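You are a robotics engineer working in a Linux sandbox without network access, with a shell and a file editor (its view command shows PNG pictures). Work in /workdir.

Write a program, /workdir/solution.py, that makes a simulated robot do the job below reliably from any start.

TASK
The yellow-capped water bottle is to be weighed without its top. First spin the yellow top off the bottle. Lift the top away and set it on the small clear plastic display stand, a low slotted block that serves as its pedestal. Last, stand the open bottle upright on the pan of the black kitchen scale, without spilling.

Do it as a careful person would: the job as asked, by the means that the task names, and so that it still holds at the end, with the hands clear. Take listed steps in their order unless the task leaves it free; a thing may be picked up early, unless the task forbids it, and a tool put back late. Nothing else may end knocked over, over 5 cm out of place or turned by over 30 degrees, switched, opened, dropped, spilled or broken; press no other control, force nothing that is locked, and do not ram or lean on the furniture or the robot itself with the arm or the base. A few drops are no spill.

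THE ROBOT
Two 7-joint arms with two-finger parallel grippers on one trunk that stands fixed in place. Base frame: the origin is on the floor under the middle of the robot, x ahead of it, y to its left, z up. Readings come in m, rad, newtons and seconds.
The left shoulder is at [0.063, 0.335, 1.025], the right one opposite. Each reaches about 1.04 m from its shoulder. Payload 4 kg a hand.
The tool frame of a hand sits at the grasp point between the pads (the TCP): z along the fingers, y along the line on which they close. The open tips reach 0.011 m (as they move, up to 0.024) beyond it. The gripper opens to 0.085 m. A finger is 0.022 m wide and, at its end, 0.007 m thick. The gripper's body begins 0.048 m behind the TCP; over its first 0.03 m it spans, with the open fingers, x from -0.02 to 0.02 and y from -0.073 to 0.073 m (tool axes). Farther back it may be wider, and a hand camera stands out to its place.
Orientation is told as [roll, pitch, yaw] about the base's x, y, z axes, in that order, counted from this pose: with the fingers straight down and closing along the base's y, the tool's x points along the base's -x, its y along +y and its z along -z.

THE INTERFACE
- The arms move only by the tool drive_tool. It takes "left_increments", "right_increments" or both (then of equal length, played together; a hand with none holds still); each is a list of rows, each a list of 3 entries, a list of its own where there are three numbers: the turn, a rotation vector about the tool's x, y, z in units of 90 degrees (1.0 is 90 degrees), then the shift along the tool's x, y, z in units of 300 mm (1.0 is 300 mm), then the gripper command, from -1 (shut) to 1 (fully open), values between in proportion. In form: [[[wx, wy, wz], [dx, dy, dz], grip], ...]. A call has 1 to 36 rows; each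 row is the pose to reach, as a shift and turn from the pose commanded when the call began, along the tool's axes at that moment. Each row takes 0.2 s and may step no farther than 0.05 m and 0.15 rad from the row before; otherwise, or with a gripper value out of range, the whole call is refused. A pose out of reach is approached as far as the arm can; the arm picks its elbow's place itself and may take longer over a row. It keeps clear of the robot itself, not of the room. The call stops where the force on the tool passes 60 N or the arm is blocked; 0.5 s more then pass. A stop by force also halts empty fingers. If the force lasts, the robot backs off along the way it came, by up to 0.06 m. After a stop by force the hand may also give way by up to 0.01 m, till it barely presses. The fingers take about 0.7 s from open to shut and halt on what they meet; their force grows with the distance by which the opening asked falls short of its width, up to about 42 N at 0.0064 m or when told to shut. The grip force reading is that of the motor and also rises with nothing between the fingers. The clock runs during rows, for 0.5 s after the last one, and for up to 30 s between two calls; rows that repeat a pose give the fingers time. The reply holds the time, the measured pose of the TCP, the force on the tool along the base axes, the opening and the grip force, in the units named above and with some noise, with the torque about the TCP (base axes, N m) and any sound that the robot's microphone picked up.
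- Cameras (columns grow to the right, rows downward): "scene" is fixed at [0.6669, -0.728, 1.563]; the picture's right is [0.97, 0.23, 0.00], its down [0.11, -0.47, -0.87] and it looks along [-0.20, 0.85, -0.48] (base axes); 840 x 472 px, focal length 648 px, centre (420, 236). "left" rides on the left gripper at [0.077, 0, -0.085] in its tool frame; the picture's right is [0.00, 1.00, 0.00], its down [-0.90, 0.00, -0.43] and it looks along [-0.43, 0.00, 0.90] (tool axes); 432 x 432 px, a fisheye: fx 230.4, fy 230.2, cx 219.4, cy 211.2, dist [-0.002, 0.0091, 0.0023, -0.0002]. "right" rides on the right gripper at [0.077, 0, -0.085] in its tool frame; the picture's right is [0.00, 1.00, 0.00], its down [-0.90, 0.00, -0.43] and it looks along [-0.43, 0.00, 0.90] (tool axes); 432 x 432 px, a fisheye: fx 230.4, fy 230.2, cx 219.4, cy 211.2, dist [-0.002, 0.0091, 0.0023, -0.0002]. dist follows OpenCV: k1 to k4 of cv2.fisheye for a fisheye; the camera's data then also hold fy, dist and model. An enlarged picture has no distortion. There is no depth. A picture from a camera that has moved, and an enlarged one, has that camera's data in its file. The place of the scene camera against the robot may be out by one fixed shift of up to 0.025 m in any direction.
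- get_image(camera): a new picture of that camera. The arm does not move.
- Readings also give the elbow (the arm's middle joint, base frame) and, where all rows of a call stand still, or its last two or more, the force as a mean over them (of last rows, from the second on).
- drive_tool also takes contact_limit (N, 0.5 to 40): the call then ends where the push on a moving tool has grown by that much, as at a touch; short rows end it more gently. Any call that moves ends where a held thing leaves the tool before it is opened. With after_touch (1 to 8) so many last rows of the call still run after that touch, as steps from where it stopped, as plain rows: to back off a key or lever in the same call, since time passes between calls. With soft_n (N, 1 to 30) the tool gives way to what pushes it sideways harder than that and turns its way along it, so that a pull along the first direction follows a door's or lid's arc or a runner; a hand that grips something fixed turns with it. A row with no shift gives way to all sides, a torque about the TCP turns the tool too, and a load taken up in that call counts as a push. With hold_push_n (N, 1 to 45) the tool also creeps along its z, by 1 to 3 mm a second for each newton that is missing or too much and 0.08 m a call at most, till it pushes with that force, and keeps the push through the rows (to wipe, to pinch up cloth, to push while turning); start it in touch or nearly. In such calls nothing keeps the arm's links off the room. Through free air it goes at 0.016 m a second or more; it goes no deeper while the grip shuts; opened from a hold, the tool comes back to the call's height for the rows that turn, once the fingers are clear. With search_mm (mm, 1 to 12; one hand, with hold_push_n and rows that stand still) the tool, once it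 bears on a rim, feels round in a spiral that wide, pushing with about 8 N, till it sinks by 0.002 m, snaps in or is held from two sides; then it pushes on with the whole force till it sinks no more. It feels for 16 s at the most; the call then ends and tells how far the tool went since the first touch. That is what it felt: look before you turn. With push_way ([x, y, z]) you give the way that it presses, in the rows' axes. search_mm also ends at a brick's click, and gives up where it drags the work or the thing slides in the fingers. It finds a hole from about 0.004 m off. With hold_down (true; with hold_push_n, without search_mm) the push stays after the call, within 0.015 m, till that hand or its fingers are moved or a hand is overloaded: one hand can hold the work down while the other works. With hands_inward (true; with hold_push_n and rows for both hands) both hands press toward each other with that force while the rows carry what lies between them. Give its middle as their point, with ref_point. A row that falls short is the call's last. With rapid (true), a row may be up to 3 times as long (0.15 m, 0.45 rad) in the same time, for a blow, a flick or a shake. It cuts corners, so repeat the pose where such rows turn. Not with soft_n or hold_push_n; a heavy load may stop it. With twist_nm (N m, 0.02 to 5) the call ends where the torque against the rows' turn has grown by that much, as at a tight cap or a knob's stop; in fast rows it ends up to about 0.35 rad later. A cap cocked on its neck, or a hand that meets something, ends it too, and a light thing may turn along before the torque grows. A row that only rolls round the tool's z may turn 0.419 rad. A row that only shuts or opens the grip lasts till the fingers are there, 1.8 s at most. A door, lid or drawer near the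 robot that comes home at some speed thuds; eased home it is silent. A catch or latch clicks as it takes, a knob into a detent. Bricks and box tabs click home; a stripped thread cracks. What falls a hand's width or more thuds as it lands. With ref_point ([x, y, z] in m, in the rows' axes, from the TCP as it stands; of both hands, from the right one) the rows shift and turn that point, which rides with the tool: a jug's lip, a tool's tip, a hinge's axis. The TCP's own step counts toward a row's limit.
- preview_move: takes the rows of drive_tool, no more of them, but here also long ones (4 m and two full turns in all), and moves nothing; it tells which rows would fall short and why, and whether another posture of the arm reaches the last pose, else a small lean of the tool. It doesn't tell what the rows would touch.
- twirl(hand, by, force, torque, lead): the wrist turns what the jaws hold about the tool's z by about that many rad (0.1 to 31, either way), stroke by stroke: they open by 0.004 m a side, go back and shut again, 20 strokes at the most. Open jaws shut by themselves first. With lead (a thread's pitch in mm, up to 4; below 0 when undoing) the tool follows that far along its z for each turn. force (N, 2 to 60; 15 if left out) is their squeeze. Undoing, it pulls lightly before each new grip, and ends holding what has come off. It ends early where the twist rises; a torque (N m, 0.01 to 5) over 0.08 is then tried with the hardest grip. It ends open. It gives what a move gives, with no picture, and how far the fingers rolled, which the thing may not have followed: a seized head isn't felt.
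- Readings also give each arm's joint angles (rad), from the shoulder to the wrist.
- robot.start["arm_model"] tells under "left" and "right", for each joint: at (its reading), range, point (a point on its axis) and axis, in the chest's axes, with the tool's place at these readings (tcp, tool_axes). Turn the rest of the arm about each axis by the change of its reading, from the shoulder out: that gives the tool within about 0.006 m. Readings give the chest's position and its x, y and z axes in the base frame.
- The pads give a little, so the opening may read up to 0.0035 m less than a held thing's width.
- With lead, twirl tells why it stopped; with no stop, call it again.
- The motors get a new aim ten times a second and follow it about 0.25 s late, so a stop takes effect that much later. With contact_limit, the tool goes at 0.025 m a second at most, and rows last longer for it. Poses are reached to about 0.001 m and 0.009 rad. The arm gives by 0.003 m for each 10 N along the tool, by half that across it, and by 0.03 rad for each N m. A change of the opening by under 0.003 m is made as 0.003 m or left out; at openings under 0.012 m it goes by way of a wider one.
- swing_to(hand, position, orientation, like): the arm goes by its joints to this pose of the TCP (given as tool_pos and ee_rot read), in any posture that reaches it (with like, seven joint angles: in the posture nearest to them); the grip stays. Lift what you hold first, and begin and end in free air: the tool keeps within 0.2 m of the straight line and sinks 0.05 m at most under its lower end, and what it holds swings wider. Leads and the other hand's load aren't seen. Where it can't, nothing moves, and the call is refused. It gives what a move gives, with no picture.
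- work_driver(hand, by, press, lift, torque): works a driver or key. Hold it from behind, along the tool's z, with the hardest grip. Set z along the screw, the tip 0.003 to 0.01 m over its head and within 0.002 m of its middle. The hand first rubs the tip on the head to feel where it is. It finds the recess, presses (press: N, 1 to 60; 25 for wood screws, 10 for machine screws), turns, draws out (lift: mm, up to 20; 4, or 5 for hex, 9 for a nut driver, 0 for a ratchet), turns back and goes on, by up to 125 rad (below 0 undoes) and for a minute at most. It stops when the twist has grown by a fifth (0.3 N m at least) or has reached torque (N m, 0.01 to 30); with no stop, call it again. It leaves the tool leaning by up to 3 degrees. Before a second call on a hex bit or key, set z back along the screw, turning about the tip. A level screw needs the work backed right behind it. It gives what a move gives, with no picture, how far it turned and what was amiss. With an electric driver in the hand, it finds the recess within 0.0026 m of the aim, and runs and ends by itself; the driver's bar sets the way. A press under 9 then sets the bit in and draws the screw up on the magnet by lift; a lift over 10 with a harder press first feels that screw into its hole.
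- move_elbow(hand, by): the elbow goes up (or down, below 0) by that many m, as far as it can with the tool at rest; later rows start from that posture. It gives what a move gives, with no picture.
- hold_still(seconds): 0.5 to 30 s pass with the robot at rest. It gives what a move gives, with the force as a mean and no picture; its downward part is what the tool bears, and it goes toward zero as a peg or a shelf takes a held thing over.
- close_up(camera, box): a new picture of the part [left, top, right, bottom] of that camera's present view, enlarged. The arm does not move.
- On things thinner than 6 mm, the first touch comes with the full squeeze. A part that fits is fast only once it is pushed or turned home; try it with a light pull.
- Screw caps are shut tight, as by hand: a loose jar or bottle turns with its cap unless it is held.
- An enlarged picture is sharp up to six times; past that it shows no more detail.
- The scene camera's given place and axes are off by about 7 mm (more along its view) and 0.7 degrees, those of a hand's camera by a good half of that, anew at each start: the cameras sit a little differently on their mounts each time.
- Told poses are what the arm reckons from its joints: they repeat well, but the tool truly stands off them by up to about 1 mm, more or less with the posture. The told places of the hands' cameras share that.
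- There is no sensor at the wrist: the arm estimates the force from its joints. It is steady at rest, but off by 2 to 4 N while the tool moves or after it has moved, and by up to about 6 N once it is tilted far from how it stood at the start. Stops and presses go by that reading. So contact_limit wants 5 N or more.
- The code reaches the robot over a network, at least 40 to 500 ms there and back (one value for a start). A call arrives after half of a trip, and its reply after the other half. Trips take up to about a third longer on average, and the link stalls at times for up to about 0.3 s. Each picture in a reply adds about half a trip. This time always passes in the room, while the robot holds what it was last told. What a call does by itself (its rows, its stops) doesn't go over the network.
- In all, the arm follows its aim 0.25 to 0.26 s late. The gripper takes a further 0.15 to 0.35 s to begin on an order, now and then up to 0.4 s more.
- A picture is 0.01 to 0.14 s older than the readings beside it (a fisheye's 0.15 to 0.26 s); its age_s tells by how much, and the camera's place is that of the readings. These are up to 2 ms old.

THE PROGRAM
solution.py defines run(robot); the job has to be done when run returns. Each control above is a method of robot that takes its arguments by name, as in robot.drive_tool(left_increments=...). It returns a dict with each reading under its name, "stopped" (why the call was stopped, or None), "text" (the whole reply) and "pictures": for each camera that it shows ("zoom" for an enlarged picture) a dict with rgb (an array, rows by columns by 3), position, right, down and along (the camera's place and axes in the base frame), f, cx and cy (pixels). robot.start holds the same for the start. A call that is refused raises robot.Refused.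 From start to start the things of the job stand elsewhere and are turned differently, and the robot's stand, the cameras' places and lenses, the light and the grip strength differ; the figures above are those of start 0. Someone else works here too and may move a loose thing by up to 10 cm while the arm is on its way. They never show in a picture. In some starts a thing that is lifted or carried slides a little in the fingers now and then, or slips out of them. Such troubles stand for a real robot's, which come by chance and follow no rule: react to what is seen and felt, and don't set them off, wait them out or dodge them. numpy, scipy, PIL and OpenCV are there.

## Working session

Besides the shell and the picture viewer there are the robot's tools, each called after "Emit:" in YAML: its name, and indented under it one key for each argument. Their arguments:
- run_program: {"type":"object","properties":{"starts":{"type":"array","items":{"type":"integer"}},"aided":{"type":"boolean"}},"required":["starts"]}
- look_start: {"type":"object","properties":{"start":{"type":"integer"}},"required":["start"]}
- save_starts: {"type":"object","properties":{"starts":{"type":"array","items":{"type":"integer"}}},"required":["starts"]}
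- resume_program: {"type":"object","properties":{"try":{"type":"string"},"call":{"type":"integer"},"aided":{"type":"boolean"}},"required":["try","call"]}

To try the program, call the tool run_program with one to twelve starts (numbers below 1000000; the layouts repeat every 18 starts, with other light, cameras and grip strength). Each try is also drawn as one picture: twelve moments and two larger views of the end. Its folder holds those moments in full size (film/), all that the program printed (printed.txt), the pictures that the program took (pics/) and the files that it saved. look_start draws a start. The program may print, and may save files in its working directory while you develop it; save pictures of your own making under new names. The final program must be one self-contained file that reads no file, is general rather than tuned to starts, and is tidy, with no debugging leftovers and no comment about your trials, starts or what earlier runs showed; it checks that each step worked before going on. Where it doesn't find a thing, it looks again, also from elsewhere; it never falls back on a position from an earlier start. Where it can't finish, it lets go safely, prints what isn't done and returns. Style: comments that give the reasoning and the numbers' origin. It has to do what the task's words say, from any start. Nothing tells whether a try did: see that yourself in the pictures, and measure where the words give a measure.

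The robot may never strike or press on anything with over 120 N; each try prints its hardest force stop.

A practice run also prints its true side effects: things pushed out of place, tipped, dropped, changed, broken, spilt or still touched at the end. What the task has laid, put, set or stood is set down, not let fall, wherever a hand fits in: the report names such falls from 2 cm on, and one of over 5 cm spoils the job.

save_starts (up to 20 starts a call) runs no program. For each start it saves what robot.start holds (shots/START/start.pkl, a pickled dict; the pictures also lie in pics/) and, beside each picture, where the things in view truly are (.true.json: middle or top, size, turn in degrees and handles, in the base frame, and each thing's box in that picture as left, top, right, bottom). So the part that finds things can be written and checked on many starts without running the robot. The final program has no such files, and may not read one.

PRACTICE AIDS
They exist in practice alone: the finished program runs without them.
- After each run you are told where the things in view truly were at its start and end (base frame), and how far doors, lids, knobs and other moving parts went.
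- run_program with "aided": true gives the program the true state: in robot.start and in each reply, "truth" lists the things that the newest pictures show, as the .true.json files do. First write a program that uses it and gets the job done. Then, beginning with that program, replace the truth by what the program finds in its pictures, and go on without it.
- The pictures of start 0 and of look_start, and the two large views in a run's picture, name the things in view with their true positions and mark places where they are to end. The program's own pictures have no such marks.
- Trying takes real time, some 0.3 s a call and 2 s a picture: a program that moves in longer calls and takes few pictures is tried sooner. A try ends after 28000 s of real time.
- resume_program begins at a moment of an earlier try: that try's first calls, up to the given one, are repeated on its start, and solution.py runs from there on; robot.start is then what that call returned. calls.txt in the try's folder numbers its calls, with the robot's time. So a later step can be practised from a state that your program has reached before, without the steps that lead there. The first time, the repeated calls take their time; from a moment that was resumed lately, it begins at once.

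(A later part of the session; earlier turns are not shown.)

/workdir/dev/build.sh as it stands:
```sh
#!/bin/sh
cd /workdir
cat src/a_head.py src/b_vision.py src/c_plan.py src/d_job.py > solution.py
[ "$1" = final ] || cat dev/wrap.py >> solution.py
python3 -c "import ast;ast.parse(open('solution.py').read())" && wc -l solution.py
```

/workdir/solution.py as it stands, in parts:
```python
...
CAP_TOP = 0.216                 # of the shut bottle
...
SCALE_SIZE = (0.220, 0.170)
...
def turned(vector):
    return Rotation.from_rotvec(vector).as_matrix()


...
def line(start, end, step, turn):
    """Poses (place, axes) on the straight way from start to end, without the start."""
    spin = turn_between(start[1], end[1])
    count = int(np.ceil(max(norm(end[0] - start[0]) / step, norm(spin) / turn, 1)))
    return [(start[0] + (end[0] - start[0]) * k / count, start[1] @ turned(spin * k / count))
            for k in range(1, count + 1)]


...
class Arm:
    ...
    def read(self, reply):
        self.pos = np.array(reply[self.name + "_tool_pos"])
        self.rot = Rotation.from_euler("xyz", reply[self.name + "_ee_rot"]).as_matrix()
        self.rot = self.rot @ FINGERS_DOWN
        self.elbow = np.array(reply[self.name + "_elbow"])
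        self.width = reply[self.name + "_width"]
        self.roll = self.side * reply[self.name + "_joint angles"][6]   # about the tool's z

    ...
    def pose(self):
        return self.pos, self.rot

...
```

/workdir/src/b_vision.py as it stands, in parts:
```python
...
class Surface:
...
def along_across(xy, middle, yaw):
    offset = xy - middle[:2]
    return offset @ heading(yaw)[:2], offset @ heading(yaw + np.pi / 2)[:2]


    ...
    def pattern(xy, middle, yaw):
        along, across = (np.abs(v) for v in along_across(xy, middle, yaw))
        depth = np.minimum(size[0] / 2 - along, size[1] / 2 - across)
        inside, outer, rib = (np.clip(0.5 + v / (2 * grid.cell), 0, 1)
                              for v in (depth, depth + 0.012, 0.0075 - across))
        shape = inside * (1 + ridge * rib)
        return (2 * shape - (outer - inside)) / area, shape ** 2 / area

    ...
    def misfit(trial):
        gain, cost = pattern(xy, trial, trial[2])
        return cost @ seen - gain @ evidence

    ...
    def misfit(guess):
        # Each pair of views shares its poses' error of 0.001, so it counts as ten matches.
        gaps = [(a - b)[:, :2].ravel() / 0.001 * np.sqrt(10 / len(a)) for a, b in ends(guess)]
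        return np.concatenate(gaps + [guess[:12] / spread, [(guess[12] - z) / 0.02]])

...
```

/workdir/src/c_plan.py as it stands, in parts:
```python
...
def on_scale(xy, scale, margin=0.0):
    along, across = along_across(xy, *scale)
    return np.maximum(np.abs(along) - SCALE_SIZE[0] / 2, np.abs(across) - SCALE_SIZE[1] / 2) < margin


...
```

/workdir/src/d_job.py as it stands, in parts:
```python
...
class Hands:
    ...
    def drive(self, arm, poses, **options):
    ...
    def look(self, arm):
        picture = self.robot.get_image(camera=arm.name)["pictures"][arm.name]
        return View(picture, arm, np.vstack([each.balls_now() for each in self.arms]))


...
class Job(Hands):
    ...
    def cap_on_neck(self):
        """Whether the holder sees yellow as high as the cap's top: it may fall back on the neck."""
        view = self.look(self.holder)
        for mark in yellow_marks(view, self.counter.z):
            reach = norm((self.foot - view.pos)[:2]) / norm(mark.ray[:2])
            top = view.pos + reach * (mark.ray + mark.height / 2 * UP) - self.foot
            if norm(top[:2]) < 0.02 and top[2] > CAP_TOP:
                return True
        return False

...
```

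Emit:
run_program:
  starts: [100,101,102,103,104,105]
  aided: true

```text
start 100: the program ran to its end; ended at 261 s after 120 calls; force stops 0; side effects: none; picture: runs/020_start100/film.png
truly, at the start (base frame, m): water bottle middle [0.711, -0.17, 1.016], turned -81.0 degrees; lid middle [0.711, -0.17, 1.12], turned -81.0 degrees; slotted display stand middle [0.422, -0.094, 0.917], turned 28.0 degrees; kitchen scale pan top [0.784, 0.13, 0.928], turned -90.0 degrees; ink pad middle [0.558, -0.28, 0.918], turned -90.0 degrees; index card middle [0.52, 0.32, 0.911], turned 180.0 degrees; kitchen scale tare button middle [0.68, 0.075, 0.929], slid to -0.0 (shut 0.0, open 0.002)
truly, at the end (base frame, m): water bottle middle [0.782, 0.126, 1.034], turned -69.0 degrees; lid middle [0.42, -0.096, 0.93], turned -178.0 degrees; slotted display stand middle [0.422, -0.094, 0.917], turned 28.0 degrees; kitchen scale pan top [0.784, 0.13, 0.928], turned -90.0 degrees; kitchen scale tare button middle [0.68, 0.075, 0.929], slid to -0.0 (shut 0.0, open 0.002); kitchen scale middle [0.766, 0.13, 0.919], turned -90.0 degrees; index card middle [0.52, 0.32, 0.911], turned 180.0 degrees; pen pot middle [0.878, -0.09, 0.959], turned -90.0 degrees; top left service counter drawer middle [0.625, 0.121, 0.778], slid to 0.0 (shut 0.0, open 0.475); microfibre cloth middle [0.529, -0.602, 0.913], its own corners [[0.4, -0.461, 0.913], [0.387, -0.721, 0.913], [0.65, -0.737, 0.913], [0.663, -0.477, 0.913]], 100% lying open; ink pad middle [0.558, -0.28, 0.918], turned -90.0 degrees
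truly, parts that move: kitchen scale tare button slides from 0 (shut) to 2 (open) mm: -0 at the start, -0 to -0 on the way, -0 at the end; socket switch turns from -7 (shut) to 7 (open) degrees: -7 at the start, -7 to -7 on the way, -7 at the end; second socket switch turns from -7 (shut) to 7 (open) degrees: 7 at the start, 7 to 7 on the way, 7 at the end; top left service counter drawer slides from 0 (shut) to 475 (open) mm: 0 at the start, 0 to 0 on the way, 0 at the end; second left service counter drawer slides from 0 (shut) to 475 (open) mm: 0 at the start, 0 to 0 on the way, 0 at the end
off by [-0.049  0.038] [0.028 0.084] [-0.018  0.06 ]

start 101: the program ran to its end; ended at 213 s after 100 calls; force stops 0; side effects: none; picture: runs/020_start101/film.png
truly, at the start (base frame, m): water bottle middle [0.456, -0.096, 1.016], turned 120.0 degrees; lid middle [0.456, -0.096, 1.12], turned 120.0 degrees; slotted display stand middle [0.453, 0.064, 0.917], turned -69.0 degrees; kitchen scale pan top [0.846, -0.024, 0.928], turned -90.0 degrees; index card middle [0.52, 0.22, 0.911], turned 180.0 degrees; ink pad middle [0.558, -0.38, 0.918], turned -90.0 degrees
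truly, at the end (base frame, m): water bottle middle [0.838, -0.028, 1.034], turned 160.0 degrees; lid middle [0.452, 0.064, 0.93], turned -46.0 degrees; slotted display stand middle [0.453, 0.064, 0.917], turned -69.0 degrees; kitchen scale pan top [0.846, -0.024, 0.928], turned -90.0 degrees; kitchen scale tare button middle [0.742, -0.079, 0.929], slid to -0.0 (shut 0.0, open 0.002); kitchen scale middle [0.828, -0.024, 0.919], turned -90.0 degrees; pen pot middle [0.878, -0.19, 0.959], turned -90.0 degrees; ink pad middle [0.558, -0.38, 0.918], turned -90.0 degrees; index card middle [0.52, 0.22, 0.911], turned 180.0 degrees; socket switch middle [0.983, -0.316, 1.147], turned to -7.0 degrees (shut -7.0, open 7.0); second socket switch middle [0.983, -0.345, 1.147], turned to 7.0 degrees (shut -7.0, open 7.0); microfibre cloth middle [0.529, -0.702, 0.913], its own corners [[0.4, -0.561, 0.913], [0.387, -0.821, 0.913], [0.65, -0.837, 0.913], [0.663, -0.577, 0.913]], 100% lying open
truly, parts that move: kitchen scale tare button slides from 0 (shut) to 2 (open) mm: -0 at the start, -0 to -0 on the way, -0 at the end; socket switch turns from -7 (shut) to 7 (open) degrees: -7 at the start, -7 to -7 on the way, -7 at the end; second socket switch turns from -7 (shut) to 7 (open) degrees: 7 at the start, 7 to 7 on the way, 7 at the end
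off by [ 0.055 -0.004] [ 0.005 -0.097] [ 0.006 -0.045]

start 102: the program ran to its end; ended at 191 s after 96 calls; force stops 0; side effects: none; picture: runs/020_start102/film.png
truly, at the start (base frame, m): water bottle middle [0.503, -0.131, 1.016], turned 126.0 degrees; lid middle [0.503, -0.131, 1.12], turned 126.0 degrees; slotted display stand middle [0.656, -0.053, 0.917], turned -2.0 degrees; kitchen scale pan top [0.735, 0.13, 0.928], turned -90.0 degrees; ink pad middle [0.558, -0.28, 0.918], turned -90.0 degrees; kitchen scale tare button middle [0.631, 0.075, 0.929], slid to -0.0 (shut 0.0, open 0.002); index card middle [0.52, 0.32, 0.911], turned 180.0 degrees
truly, at the end (base frame, m): water bottle middle [0.731, 0.123, 1.034], turned 172.0 degrees; lid middle [0.655, -0.053, 0.93], turned -158.0 degrees; slotted display stand middle [0.656, -0.053, 0.917], turned -2.0 degrees; kitchen scale pan top [0.735, 0.13, 0.928], turned -90.0 degrees; kitchen scale middle [0.717, 0.13, 0.919], turned -90.0 degrees; index card middle [0.52, 0.32, 0.911], turned 180.0 degrees; microfibre cloth middle [0.529, -0.602, 0.913], its own corners [[0.4, -0.461, 0.913], [0.387, -0.721, 0.913], [0.65, -0.737, 0.913], [0.663, -0.477, 0.913]], 100% lying open; ink pad middle [0.558, -0.28, 0.918], turned -90.0 degrees; pen pot middle [0.878, -0.09, 0.959], turned -90.0 degrees
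truly, parts that move: kitchen scale tare button slides from 0 (shut) to 2 (open) mm: -0 at the start, -0 to -0 on the way, -0 at the end; socket switch turns from -7 (shut) to 7 (open) degrees: -7 at the start, -7 to -7 on the way, -7 at the end; second socket switch turns from -7 (shut) to 7 (open) degrees: 7 at the start, 7 to 7 on the way, 7 at the end
off by [-0.03  -0.077] [-0.064 -0.02 ] [-0.033 -0.03 ]

start 103: the program ran to its end; ended at 244 s after 100 calls; force stops 0; side effects: none; picture: runs/020_start103/film.png
truly, at the start (base frame, m): water bottle middle [0.575, -0.103, 1.016], turned 124.0 degrees; lid middle [0.575, -0.103, 1.12], turned 124.0 degrees; slotted display stand middle [0.594, -0.016, 0.917], turned 174.0 degrees; kitchen scale pan top [0.896, 0.139, 0.928], turned -90.0 degrees; ink pad middle [0.608, -0.33, 0.918], turned -90.0 degrees; index card middle [0.57, 0.27, 0.911], turned 180.0 degrees
truly, at the end (base frame, m): water bottle middle [0.892, 0.133, 1.034], turned 164.0 degrees; lid middle [0.594, -0.016, 0.93], turned -37.0 degrees; slotted display stand middle [0.594, -0.016, 0.917], turned 174.0 degrees; kitchen scale pan top [0.896, 0.139, 0.928], turned -90.0 degrees; kitchen scale tare button middle [0.792, 0.084, 0.929], slid to -0.0 (shut 0.0, open 0.002); kitchen scale middle [0.878, 0.139, 0.919], turned -90.0 degrees; index card middle [0.57, 0.27, 0.911], turned 180.0 degrees; pen pot middle [0.928, -0.14, 0.959], turned -90.0 degrees; ink pad middle [0.608, -0.33, 0.918], turned -90.0 degrees; microfibre cloth middle [0.579, -0.652, 0.913], its own corners [[0.45, -0.511, 0.913], [0.437, -0.771, 0.913], [0.7, -0.787, 0.913], [0.713, -0.527, 0.913]], 100% lying open
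truly, parts that move: kitchen scale tare button slides from 0 (shut) to 2 (open) mm: -0 at the start, -0 to -0 on the way, -0 at the end; socket switch turns from -7 (shut) to 7 (open) degrees: -7 at the start, -7 to -7 on the way, -7 at the end; second socket switch turns from -7 (shut) to 7 (open) degrees: 7 at the start, 7 to 7 on the way, 7 at the end
off by [-0.087 -0.046] [ 0.028 -0.089] [-0.027  0.041]

start 104: the program ran to its end; ended at 201 s after 101 calls; force stops 0; side effects: none; picture: runs/020_start104/film.png
truly, at the start (base frame, m): water bottle middle [0.68, -0.089, 1.016], turned -154.0 degrees; lid middle [0.68, -0.089, 1.12], turned -154.0 degrees; slotted display stand middle [0.519, 0.12, 0.917], turned -138.0 degrees; kitchen scale pan top [0.846, 0.14, 0.928], turned -90.0 degrees; ink pad middle [0.558, -0.23, 0.918], turned -90.0 degrees; index card middle [0.52, 0.37, 0.911], turned 180.0 degrees
truly, at the end (base frame, m): water bottle middle [0.838, 0.133, 1.034], turned -134.0 degrees; lid middle [0.518, 0.122, 0.93], turned 107.0 degrees; slotted display stand middle [0.519, 0.12, 0.917], turned -138.0 degrees; kitchen scale pan top [0.846, 0.14, 0.928], turned -90.0 degrees; kitchen scale tare button middle [0.742, 0.085, 0.929], slid to -0.0 (shut 0.0, open 0.002); kitchen scale middle [0.828, 0.14, 0.919], turned -90.0 degrees; pen pot middle [0.878, -0.04, 0.959], turned -90.0 degrees; microfibre cloth middle [0.529, -0.552, 0.913], its own corners [[0.4, -0.411, 0.913], [0.387, -0.671, 0.913], [0.65, -0.687, 0.913], [0.663, -0.427, 0.913]], 100% lying open; index card middle [0.52, 0.37, 0.911], turned 180.0 degrees; socket switch middle [0.983, -0.166, 1.147], turned to -7.0 degrees (shut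 -7.0, open 7.0); ink pad middle [0.558, -0.23, 0.918], turned -90.0 degrees; second socket switch middle [0.983, -0.195, 1.147], turned to 7.0 degrees (shut -7.0, open 7.0)
truly, parts that move: kitchen scale tare button slides from 0 (shut) to 2 (open) mm: -0 at the start, -0 to -0 on the way, -0 at the end; socket switch turns from -7 (shut) to 7 (open) degrees: -7 at the start, -7 to -7 on the way, -7 at the end; second socket switch turns from -7 (shut) to 7 (open) degrees: 7 at the start, 7 to 7 on the way, 7 at the end
off by [-0.093 -0.001] [0.006 0.073] [ 0.04  -0.035]

start 105: the program ran to its end; ended at 213 s after 112 calls; force stops 0; side effects: none; picture: runs/020_start105/film.png
truly, at the start (base frame, m): water bottle middle [0.825, -0.119, 1.016], turned 33.0 degrees; lid middle [0.825, -0.119, 1.12], turned 33.0 degrees; slotted display stand middle [0.68, -0.082, 0.917], turned -85.0 degrees; kitchen scale pan top [0.822, 0.08, 0.928], turned -90.0 degrees; index card middle [0.57, 0.27, 0.911], turned 180.0 degrees; ink pad middle [0.608, -0.33, 0.918], turned -90.0 degrees
truly, at the end (base frame, m): water bottle middle [0.814, 0.075, 1.034], turned 46.0 degrees; lid middle [0.679, -0.083, 0.93], turned 4.0 degrees; slotted display stand middle [0.68, -0.082, 0.917], turned -85.0 degrees; kitchen scale pan top [0.822, 0.08, 0.928], turned -90.0 degrees; kitchen scale tare button middle [0.718, 0.025, 0.929], slid to -0.0 (shut 0.0, open 0.002); kitchen scale middle [0.804, 0.08, 0.919], turned -90.0 degrees; index card middle [0.57, 0.27, 0.911], turned 180.0 degrees; pen pot middle [0.928, -0.14, 0.959], turned -90.0 degrees; ink pad middle [0.608, -0.33, 0.918], turned -90.0 degrees; microfibre cloth middle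 [0.579, -0.652, 0.913], its own corners [[0.45, -0.511, 0.913], [0.437, -0.771, 0.913], [0.7, -0.787, 0.913], [0.713, -0.527, 0.913]], 100% lying open
truly, parts that move: kitchen scale tare button slides from 0 (shut) to 2 (open) mm: -0 at the start, -0 to -0 on the way, -0 at the end; socket switch turns from -7 (shut) to 7 (open) degrees: -7 at the start, -7 to -7 on the way, -7 at the end; second socket switch turns from -7 (shut) to 7 (open) degrees: 7 at the start, 7 to 7 on the way, 7 at the end
off by [-0.027 -0.051] [-0.081 -0.033] [-0.047  0.035]
```

```bash
cd /workdir; sh dev/build.sh final; awk 'length > 100 {print FILENAME": "FNR": "$0}' src/*.py; python3 -m pyflakes solution.py 2>&1 | head; python3 - <<'E'
import ast,re
s=open('solution.py').read(); t=ast.parse(s)
names=[]
for n in ast.walk(t):
    if isinstance(n,(ast.FunctionDef,ast.ClassDef)): names.append(n.name)
    if isinstance(n,ast.Attribute) and isinstance(n.ctx,ast.Store): names.append(n.attr)
for n in t.body:
    if isinstance(n,ast.Assign):
        for x in ast.walk(n.targets[0]):
            if isinstance(x,ast.Name): names.append(x.id)
    if isinstance(n,(ast.Import,ast.ImportFrom)): names+=[a.asname or a.name for a in n.names]
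print([n for n in set(names) if len(re.findall(r'\b%s\b'%n,s))<2])
E
grep -n -i "trial\|start \|run \|test\|debug\|earlier\|seen in" solution.py
```

```text
1474 solution.py
src/c_plan.py: 6:     return np.maximum(np.abs(along) - SCALE_SIZE[0] / 2, np.abs(across) - SCALE_SIZE[1] / 2) < margin
src/d_job.py: 93:         self.to_do = ["unscrew the cap", "set the cap on the stand", "stand the bottle on the scale"]
src/d_job.py: 112:         The lookouts' different tilts tell a camera's error along its view from the counter's height.
src/d_job.py: 480:         self.drive(arm, line(arm.pose, (arm.pos, arm.rot @ turned([0, 0, -0.9 * arm.roll])), 1, 0.2))
src/d_job.py: 591:         """Whether the cap's middle is over the ridges. The lamp's sheen can hide it from one look."""
python3.13: No module named pyflakes
[]
27:STAND_SIZE = (0.062, 0.050)     # its plate; two ridges, 0.015 across together, run the long way
115:    """Poses (place, axes) on the straight way from start to end, without the start."""
137:    """An arm's latest readings, and a model of its postures with the elbow up."""
269:    """Square cells on a level plane: rows run along x, columns along y."""
447:    def misfit(trial):
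448:        gain, cost = pattern(xy, trial, trial[2])
801:        """Places for the bottle's foot from above start to above goal, low over all it passes."""
829:        """Run a control and take over its readings; gives why it stopped, or None."""
1075:        """Come down in front of the bottle and close on it; start over if it is moved."""
1312:        """The thread's pitch is 3 mm, and 15 rad is more than it takes to run out."""
1394:            # Beside the stand it would touch 0.014 lower. If the stand is seen in place again, it
```

```bash
cd /workdir; python3 - <<'E'
def sub(f,*pairs):
    s=open(f).read()
    for a,b in pairs:
        assert s.count(a)==1,a
        s=s.replace(a,b)
    open(f,'w').write(s)
sub('src/c_plan.py',('''    along, across = along_across(xy, *scale)
    return np.maximum(np.abs(along) - SCALE_SIZE[0] / 2, np.abs(across) - SCALE_SIZE[1] / 2) < margin
''','''    along, across = np.abs(along_across(xy, *scale))
    return np.maximum(along - SCALE_SIZE[0] / 2, across - SCALE_SIZE[1] / 2) < margin
'''))
sub('src/b_vision.py',('''    def misfit(trial):
        gain, cost = pattern(xy, trial, trial[2])''','''    def misfit(pose):
        gain, cost = pattern(xy, pose, pose[2])'''))
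sub('src/d_job.py',
('''        self.to_do = ["unscrew the cap", "set the cap on the stand", "stand the bottle on the scale"]''',
 '''        self.to_do = ["unscrew the cap", "set the cap on the stand",
                      "stand the bottle on the scale"]'''),
("The lookouts' different tilts tell a camera's error along its view from the counter's height.","Their different tilts tell a camera's error along its view from the counter's height."),
('''        self.drive(arm, line(arm.pose, (arm.pos, arm.rot @ turned([0, 0, -0.9 * arm.roll])), 1, 0.2))
''','''        unwound = arm.rot @ turned([0, 0, -0.9 * arm.roll])
        self.drive(arm, line(arm.pose, (arm.pos, unwound), 1, 0.2))
'''),
("Whether the cap's middle is over the ridges. The lamp's sheen can hide it from one look.","Whether the cap's middle is over the ridges. Glare can hide it from one look."),
("top[2] > CAP_TOP:","top[2] > CAP_TOP + 0.002:"),
('''"""Whether the holder sees yellow as high as the cap's top: it may fall back on the neck."""''','''"""Whether the cap has fallen back on the neck: loose, it stands 0.004 higher than shut."""'''),
)
E
sh dev/build.sh final; awk 'length > 100 {print FILENAME": "FNR": "$0}' solution.py; md5sum solution.py
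```

```text
1476 solution.py
d4be124d737ee5af22ab25ff0ecddcb5  solution.py
```

Emit:
run_program:
  starts: [200,201,202,203,204,205,206,207,208]

```text
start 200: the program ran to its end; ended at 180 s after 87 calls; force stops 0; side effects: none; picture: runs/021_start200/film.png
truly, at the start (base frame, m): water bottle middle [0.425, -0.283, 1.016], turned -144.0 degrees; lid middle [0.425, -0.283, 1.12], turned -144.0 degrees; slotted display stand middle [0.436, -0.017, 0.917], turned -133.0 degrees; kitchen scale pan top [0.803, 0.13, 0.928], turned -90.0 degrees; ink pad middle [0.558, -0.28, 0.918], turned -90.0 degrees; kitchen scale tare button middle [0.699, 0.075, 0.929], slid to -0.0 (shut 0.0, open 0.002)
truly, at the end (base frame, m): water bottle middle [0.799, 0.132, 1.034], turned -109.0 degrees; lid middle [0.437, -0.017, 0.93], turned 149.0 degrees; slotted display stand middle [0.436, -0.017, 0.917], turned -133.0 degrees; kitchen scale pan top [0.803, 0.13, 0.928], turned -90.0 degrees; kitchen scale tare button middle [0.699, 0.075, 0.929], slid to -0.0 (shut 0.0, open 0.002); kitchen scale middle [0.785, 0.13, 0.919], turned -90.0 degrees; index card middle [0.52, 0.32, 0.911], turned 180.0 degrees; pen pot middle [0.878, -0.09, 0.959], turned -90.0 degrees; microfibre cloth middle [0.529, -0.602, 0.913], its own corners [[0.4, -0.461, 0.913], [0.387, -0.721, 0.913], [0.65, -0.737, 0.913], [0.663, -0.477, 0.913]], 100% lying open; ink pad middle [0.558, -0.28, 0.918], turned -90.0 degrees
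truly, parts that move: kitchen scale tare button slides from 0 (shut) to 2 (open) mm: -0 at the start, -0 to -0 on the way, -0 at the end; socket switch turns from -7 (shut) to 7 (open) degrees: -7 at the start, -7 to -7 on the way, -7 at the end; second socket switch turns from -7 (shut) to 7 (open) degrees: 7 at the start, 7 to 7 on the way, 7 at the end

start 201: the program ran to its end; ended at 182 s after 89 calls; force stops 0; side effects: none; picture: runs/021_start201/film.png
truly, at the start (base frame, m): water bottle middle [0.484, -0.121, 1.016], turned 64.0 degrees; lid middle [0.484, -0.121, 1.12], turned 64.0 degrees; slotted display stand middle [0.446, 0.133, 0.917], turned 172.0 degrees; kitchen scale pan top [0.743, 0.13, 0.928], turned -90.0 degrees; ink pad middle [0.558, -0.28, 0.918], turned -90.0 degrees; kitchen scale tare button middle [0.639, 0.075, 0.929], slid to -0.0 (shut 0.0, open 0.002); index card middle [0.52, 0.32, 0.911], turned 180.0 degrees
truly, at the end (base frame, m): water bottle middle [0.74, 0.132, 1.034], turned 103.0 degrees; lid middle [0.446, 0.133, 0.93], turned -50.0 degrees; slotted display stand middle [0.446, 0.133, 0.917], turned 172.0 degrees; kitchen scale pan top [0.743, 0.13, 0.928], turned -90.0 degrees; kitchen scale tare button middle [0.639, 0.075, 0.929], slid to -0.0 (shut 0.0, open 0.002); kitchen scale middle [0.725, 0.13, 0.919], turned -90.0 degrees; index card middle [0.52, 0.32, 0.911], turned 180.0 degrees; microfibre cloth middle [0.529, -0.602, 0.913], its own corners [[0.4, -0.461, 0.913], [0.387, -0.721, 0.913], [0.65, -0.737, 0.913], [0.663, -0.477, 0.913]], 100% lying open; ink pad middle [0.558, -0.28, 0.918], turned -90.0 degrees; pen pot middle [0.878, -0.09, 0.959], turned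 -90.0 degrees
truly, parts that move: kitchen scale tare button slides from 0 (shut) to 2 (open) mm: -0 at the start, -0 to -0 on the way, -0 at the end; socket switch turns from -7 (shut) to 7 (open) degrees: -7 at the start, -7 to -7 on the way, -7 at the end; second socket switch turns from -7 (shut) to 7 (open) degrees: 7 at the start, 7 to 7 on the way, 7 at the end

start 202: the program ran to its end; ended at 191 s after 91 calls; force stops 0; side effects: none; picture: runs/021_start202/film.png
truly, at the start (base frame, m): water bottle middle [0.501, -0.101, 1.016], turned 59.0 degrees; lid middle [0.501, -0.101, 1.12], turned 59.0 degrees; slotted display stand middle [0.411, 0.083, 0.917], turned 47.0 degrees; kitchen scale pan top [0.672, 0.13, 0.928], turned -90.0 degrees; kitchen scale tare button middle [0.568, 0.075, 0.929], slid to -0.0 (shut 0.0, open 0.002); ink pad middle [0.558, -0.28, 0.918], turned -90.0 degrees; index card middle [0.52, 0.32, 0.911], turned 180.0 degrees; kitchen scale middle [0.654, 0.13, 0.919], turned -90.0 degrees
truly, at the end (base frame, m): water bottle middle [0.67, 0.128, 1.034], turned 145.0 degrees; lid middle [0.41, 0.082, 0.93], turned 22.0 degrees; slotted display stand middle [0.411, 0.083, 0.917], turned 47.0 degrees; kitchen scale pan top [0.672, 0.13, 0.928], turned -90.0 degrees; kitchen scale tare button middle [0.568, 0.075, 0.929], slid to -0.0 (shut 0.0, open 0.002); kitchen scale middle [0.654, 0.13, 0.919], turned -90.0 degrees; index card middle [0.52, 0.32, 0.911], turned 180.0 degrees; top left service counter drawer middle [0.625, 0.121, 0.778], slid to 0.0 (shut 0.0, open 0.475); microfibre cloth middle [0.529, -0.602, 0.913], its own corners [[0.4, -0.461, 0.913], [0.387, -0.721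, 0.913], [0.65, -0.737, 0.913], [0.663, -0.477, 0.913]], 100% lying open; ink pad middle [0.558, -0.28, 0.918], turned -90.0 degrees; pen pot middle [0.878, -0.09, 0.959], turned -90.0 degrees
truly, parts that move: kitchen scale tare button slides from 0 (shut) to 2 (open) mm: -0 at the start, -0 to -0 on the way, -0 at the end; socket switch turns from -7 (shut) to 7 (open) degrees: -7 at the start, -7 to -7 on the way, -7 at the end; top left service counter drawer slides from 0 (shut) to 475 (open) mm: 0 at the start, 0 to 0 on the way, 0 at the end; second left service counter drawer slides from 0 (shut) to 475 (open) mm: 0 at the start, 0 to 0 on the way, 0 at the end; second socket switch turns from -7 (shut) to 7 (open) degrees: 7 at the start, 7 to 7 on the way, 7 at the end

start 203: the program ran to its end; ended at 209 s after 93 calls; force stops 0; side effects: none; picture: runs/021_start203/film.png
truly, at the start (base frame, m): water bottle middle [0.754, -0.129, 1.016], turned -106.0 degrees; lid middle [0.754, -0.129, 1.12], turned -106.0 degrees; slotted display stand middle [0.705, 0.0, 0.917], turned -19.0 degrees; kitchen scale pan top [0.846, 0.159, 0.928], turned -90.0 degrees; index card middle [0.52, 0.27, 0.911], turned 180.0 degrees; ink pad middle [0.558, -0.33, 0.918], turned -90.0 degrees
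truly, at the end (base frame, m): water bottle middle [0.84, 0.16, 1.034], turned -86.0 degrees; lid middle [0.707, -0.001, 0.93], turned 102.0 degrees; slotted display stand middle [0.705, 0.0, 0.917], turned -19.0 degrees; kitchen scale pan top [0.846, 0.159, 0.928], turned -90.0 degrees; kitchen scale tare button middle [0.742, 0.104, 0.929], slid to -0.0 (shut 0.0, open 0.002); kitchen scale middle [0.828, 0.159, 0.919], turned -90.0 degrees; index card middle [0.52, 0.27, 0.911], turned 180.0 degrees; ink pad middle [0.558, -0.33, 0.918], turned -90.0 degrees; microfibre cloth middle [0.529, -0.652, 0.913], its own corners [[0.4, -0.511, 0.913], [0.387, -0.771, 0.913], [0.65, -0.787, 0.913], [0.663, -0.527, 0.913]], 100% lying open; pen pot middle [0.878, -0.14, 0.959], turned -90.0 degrees; top left service counter drawer middle [0.625, 0.071, 0.778], slid to 0.0 (shut 0.0, open 0.475)
truly, parts that move: kitchen scale tare button slides from 0 (shut) to 2 (open) mm: -0 at the start, -0 to -0 on the way, -0 at the end; socket switch turns from -7 (shut) to 7 (open) degrees: -7 at the start, -7 to -7 on the way, -7 at the end; second socket switch turns from -7 (shut) to 7 (open) degrees: 7 at the start, 7 to 7 on the way, 7 at the end; top left service counter drawer slides from 0 (shut) to 475 (open) mm: 0 at the start, 0 to 0 on the way, 0 at the end; second left service counter drawer slides from 0 (shut) to 475 (open) mm: 0 at the start, 0 to 0 on the way, 0 at the end

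start 204: the program ran to its end; ended at 274 s after 125 calls; force stops 0; side effects: none; picture: runs/021_start204/film.png
truly, at the start (base frame, m): water bottle middle [0.668, -0.148, 1.016], turned 16.0 degrees; lid middle [0.668, -0.148, 1.12], turned 16.0 degrees; slotted display stand middle [0.695, 0.254, 0.917], turned -171.0 degrees; kitchen scale pan top [0.898, 0.13, 0.928], turned -90.0 degrees; ink pad middle [0.558, -0.28, 0.918], turned -90.0 degrees; index card middle [0.52, 0.32, 0.911], turned 180.0 degrees
truly, at the end (base frame, m): water bottle middle [0.902, 0.135, 1.034], turned 53.0 degrees; lid middle [0.695, 0.254, 0.93], turned -145.0 degrees; slotted display stand middle [0.695, 0.254, 0.917], turned -171.0 degrees; kitchen scale pan top [0.898, 0.13, 0.928], turned -90.0 degrees; kitchen scale tare button middle [0.794, 0.075, 0.929], slid to -0.0 (shut 0.0, open 0.002); kitchen scale middle [0.88, 0.13, 0.919], turned -90.0 degrees; pen pot middle [0.878, -0.09, 0.959], turned -90.0 degrees; socket switch middle [0.983, -0.216, 1.147], turned to -7.0 degrees (shut -7.0, open 7.0); second socket switch middle [0.983, -0.245, 1.147], turned to 7.0 degrees (shut -7.0, open 7.0); index card middle [0.52, 0.32, 0.911], turned 180.0 degrees; rubber stamp middle [0.902, -0.26, 0.949], turned 180.0 degrees
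truly, parts that move: kitchen scale tare button slides from 0 (shut) to 2 (open) mm: -0 at the start, -0 to -0 on the way, -0 at the end; socket switch turns from -7 (shut) to 7 (open) degrees: -7 at the start, -7 to -7 on the way, -7 at the end; second socket switch turns from -7 (shut) to 7 (open) degrees: 7 at the start, 7 to 7 on the way, 7 at the end

start 205: the program ran to its end; ended at 224 s after 103 calls; force stops 0; side effects: none; picture: runs/021_start205/film.png
truly, at the start (base frame, m): water bottle middle [0.707, -0.131, 1.016], turned 53.0 degrees; lid middle [0.707, -0.131, 1.12], turned 53.0 degrees; slotted display stand middle [0.518, -0.045, 0.917], turned 140.0 degrees; kitchen scale pan top [0.896, 0.216, 0.928], turned -90.0 degrees; ink pad middle [0.608, -0.28, 0.918], turned -90.0 degrees
truly, at the end (base frame, m): water bottle middle [0.89, 0.216, 1.034], turned 81.0 degrees; lid middle [0.518, -0.046, 0.93], turned -117.0 degrees; slotted display stand middle [0.518, -0.045, 0.917], turned 140.0 degrees; kitchen scale pan top [0.896, 0.216, 0.928], turned -90.0 degrees; kitchen scale tare button middle [0.792, 0.161, 0.929], slid to -0.0 (shut 0.0, open 0.002); kitchen scale middle [0.878, 0.216, 0.919], turned -90.0 degrees; index card middle [0.57, 0.32, 0.911], turned 180.0 degrees; microfibre cloth middle [0.579, -0.602, 0.913], its own corners [[0.45, -0.461, 0.913], [0.437, -0.721, 0.913], [0.7, -0.737, 0.913], [0.713, -0.477, 0.913]], 100% lying open; pen pot middle [0.928, -0.09, 0.959], turned -90.0 degrees; ink pad middle [0.608, -0.28, 0.918], turned -90.0 degrees
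truly, parts that move: kitchen scale tare button slides from 0 (shut) to 2 (open) mm: -0 at the start, -0 to -0 on the way, -0 at the end; socket switch turns from -7 (shut) to 7 (open) degrees: -7 at the start, -7 to -7 on the way, -7 at the end; second socket switch turns from -7 (shut) to 7 (open) degrees: 7 at the start, 7 to 7 on the way, 7 at the end

start 206: the program ran to its end; ended at 185 s after 95 calls; force stops 0; side effects: none; picture: runs/021_start206/film.png
truly, at the start (base frame, m): water bottle middle [0.76, -0.072, 1.016], turned 47.0 degrees; lid middle [0.76, -0.072, 1.12], turned 47.0 degrees; slotted display stand middle [0.637, 0.034, 0.917], turned -2.0 degrees; kitchen scale pan top [0.852, 0.13, 0.928], turned -90.0 degrees; ink pad middle [0.608, -0.28, 0.918], turned -90.0 degrees; index card middle [0.57, 0.32, 0.911], turned 180.0 degrees
truly, at the end (base frame, m): water bottle middle [0.847, 0.131, 1.034], turned 63.0 degrees; lid middle [0.64, 0.035, 0.93], turned -99.0 degrees; slotted display stand middle [0.637, 0.034, 0.917], turned -2.0 degrees; kitchen scale pan top [0.852, 0.13, 0.928], turned -90.0 degrees; kitchen scale tare button middle [0.748, 0.075, 0.929], slid to -0.0 (shut 0.0, open 0.002); kitchen scale middle [0.834, 0.13, 0.919], turned -90.0 degrees; index card middle [0.57, 0.32, 0.911], turned 180.0 degrees; pen pot middle [0.928, -0.09, 0.959], turned -90.0 degrees; microfibre cloth middle [0.579, -0.602, 0.913], its own corners [[0.45, -0.461, 0.913], [0.437, -0.721, 0.913], [0.7, -0.737, 0.913], [0.713, -0.477, 0.913]], 100% lying open; ink pad middle [0.608, -0.28, 0.918], turned -90.0 degrees
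truly, parts that move: kitchen scale tare button slides from 0 (shut) to 2 (open) mm: -0 at the start, -0 to -0 on the way, -0 at the end; socket switch turns from -7 (shut) to 7 (open) degrees: -7 at the start, -7 to -7 on the way, -7 at the end; second socket switch turns from -7 (shut) to 7 (open) degrees: 7 at the start, 7 to 7 on the way, 7 at the end

start 207: the program ran to its end; ended at 195 s after 95 calls; force stops 0; side effects: none; picture: runs/021_start207/film.png
truly, at the start (base frame, m): water bottle middle [0.709, -0.183, 1.016], turned 134.0 degrees; lid middle [0.709, -0.183, 1.12], turned 134.0 degrees; slotted display stand middle [0.527, 0.015, 0.917], turned 3.0 degrees; kitchen scale pan top [0.72, 0.13, 0.928], turned -90.0 degrees; ink pad middle [0.558, -0.28, 0.918], turned -90.0 degrees; kitchen scale tare button middle [0.616, 0.075, 0.929], slid to -0.0 (shut 0.0, open 0.002); index card middle [0.52, 0.32, 0.911], turned 180.0 degrees
truly, at the end (base frame, m): water bottle middle [0.718, 0.131, 1.034], turned 168.0 degrees; lid middle [0.527, 0.016, 0.93], turned 5.0 degrees; slotted display stand middle [0.527, 0.015, 0.917], turned 3.0 degrees; kitchen scale pan top [0.72, 0.13, 0.928], turned -90.0 degrees; kitchen scale tare button middle [0.616, 0.075, 0.929], slid to -0.0 (shut 0.0, open 0.002); kitchen scale middle [0.702, 0.13, 0.919], turned -90.0 degrees; index card middle [0.52, 0.32, 0.911], turned 180.0 degrees; microfibre cloth middle [0.529, -0.602, 0.913], its own corners [[0.4, -0.461, 0.913], [0.387, -0.721, 0.913], [0.65, -0.737, 0.913], [0.663, -0.477, 0.913]], 100% lying open; ink pad middle [0.558, -0.28, 0.918], turned -90.0 degrees; pen pot middle [0.878, -0.09, 0.959], turned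 -90.0 degrees
truly, parts that move: kitchen scale tare button slides from 0 (shut) to 2 (open) mm: -0 at the start, -0 to -0 on the way, -0 at the end; socket switch turns from -7 (shut) to 7 (open) degrees: -7 at the start, -7 to -7 on the way, -7 at the end; second socket switch turns from -7 (shut) to 7 (open) degrees: 7 at the start, 7 to 7 on the way, 7 at the end

start 208: the program ran to its end; ended at 247 s after 99 calls; force stops 0; side effects: none; picture: runs/021_start208/film.png
truly, at the start (base frame, m): water bottle middle [0.711, -0.17, 1.016], turned -81.0 degrees; lid middle [0.711, -0.17, 1.12], turned -81.0 degrees; slotted display stand middle [0.422, -0.094, 0.917], turned 28.0 degrees; kitchen scale pan top [0.784, 0.13, 0.928], turned -90.0 degrees; ink pad middle [0.558, -0.28, 0.918], turned -90.0 degrees; index card middle [0.52, 0.32, 0.911], turned -180.0 degrees; kitchen scale tare button middle [0.68, 0.075, 0.929], slid to -0.0 (shut 0.0, open 0.002)
truly, at the end (base frame, m): water bottle middle [0.782, 0.13, 1.034], turned -34.0 degrees; lid middle [0.421, -0.094, 0.93], turned -96.0 degrees; slotted display stand middle [0.422, -0.094, 0.917], turned 28.0 degrees; kitchen scale pan top [0.784, 0.13, 0.928], turned -90.0 degrees; kitchen scale tare button middle [0.68, 0.075, 0.929], slid to -0.0 (shut 0.0, open 0.002); kitchen scale middle [0.766, 0.13, 0.919], turned -90.0 degrees; pen pot middle [0.878, -0.09, 0.959], turned -90.0 degrees; socket switch middle [0.984, -0.215, 1.147], turned to -7.0 degrees (shut -7.0, open 7.0); index card middle [0.52, 0.32, 0.911], turned -180.0 degrees; top left service counter drawer middle [0.625, 0.121, 0.778], slid to 0.0 (shut 0.0, open 0.475); rubber stamp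 middle [0.788, -0.26, 0.949], turned -180.0 degrees; second socket switch middle [0.984, -0.245, 1.147], turned to 7.0 degrees (shut -7.0, open 7.0)
truly, parts that move: kitchen scale tare button slides from 0 (shut) to 2 (open) mm: -0 at the start, -0 to -0 on the way, -0 at the end; socket switch turns from -7 (shut) to 7 (open) degrees: -7 at the start, -7 to -7 on the way, -7 at the end; second socket switch turns from -7 (shut) to 7 (open) degrees: 7 at the start, 7 to 7 on the way, 7 at the end; top left service counter drawer slides from 0 (shut) to 475 (open) mm: 0 at the start, 0 to 0 on the way, 0 at the end; second left service counter drawer slides from 0 (shut) to 475 (open) mm: 0 at the start, 0 to 0 on the way, 0 at the end
```

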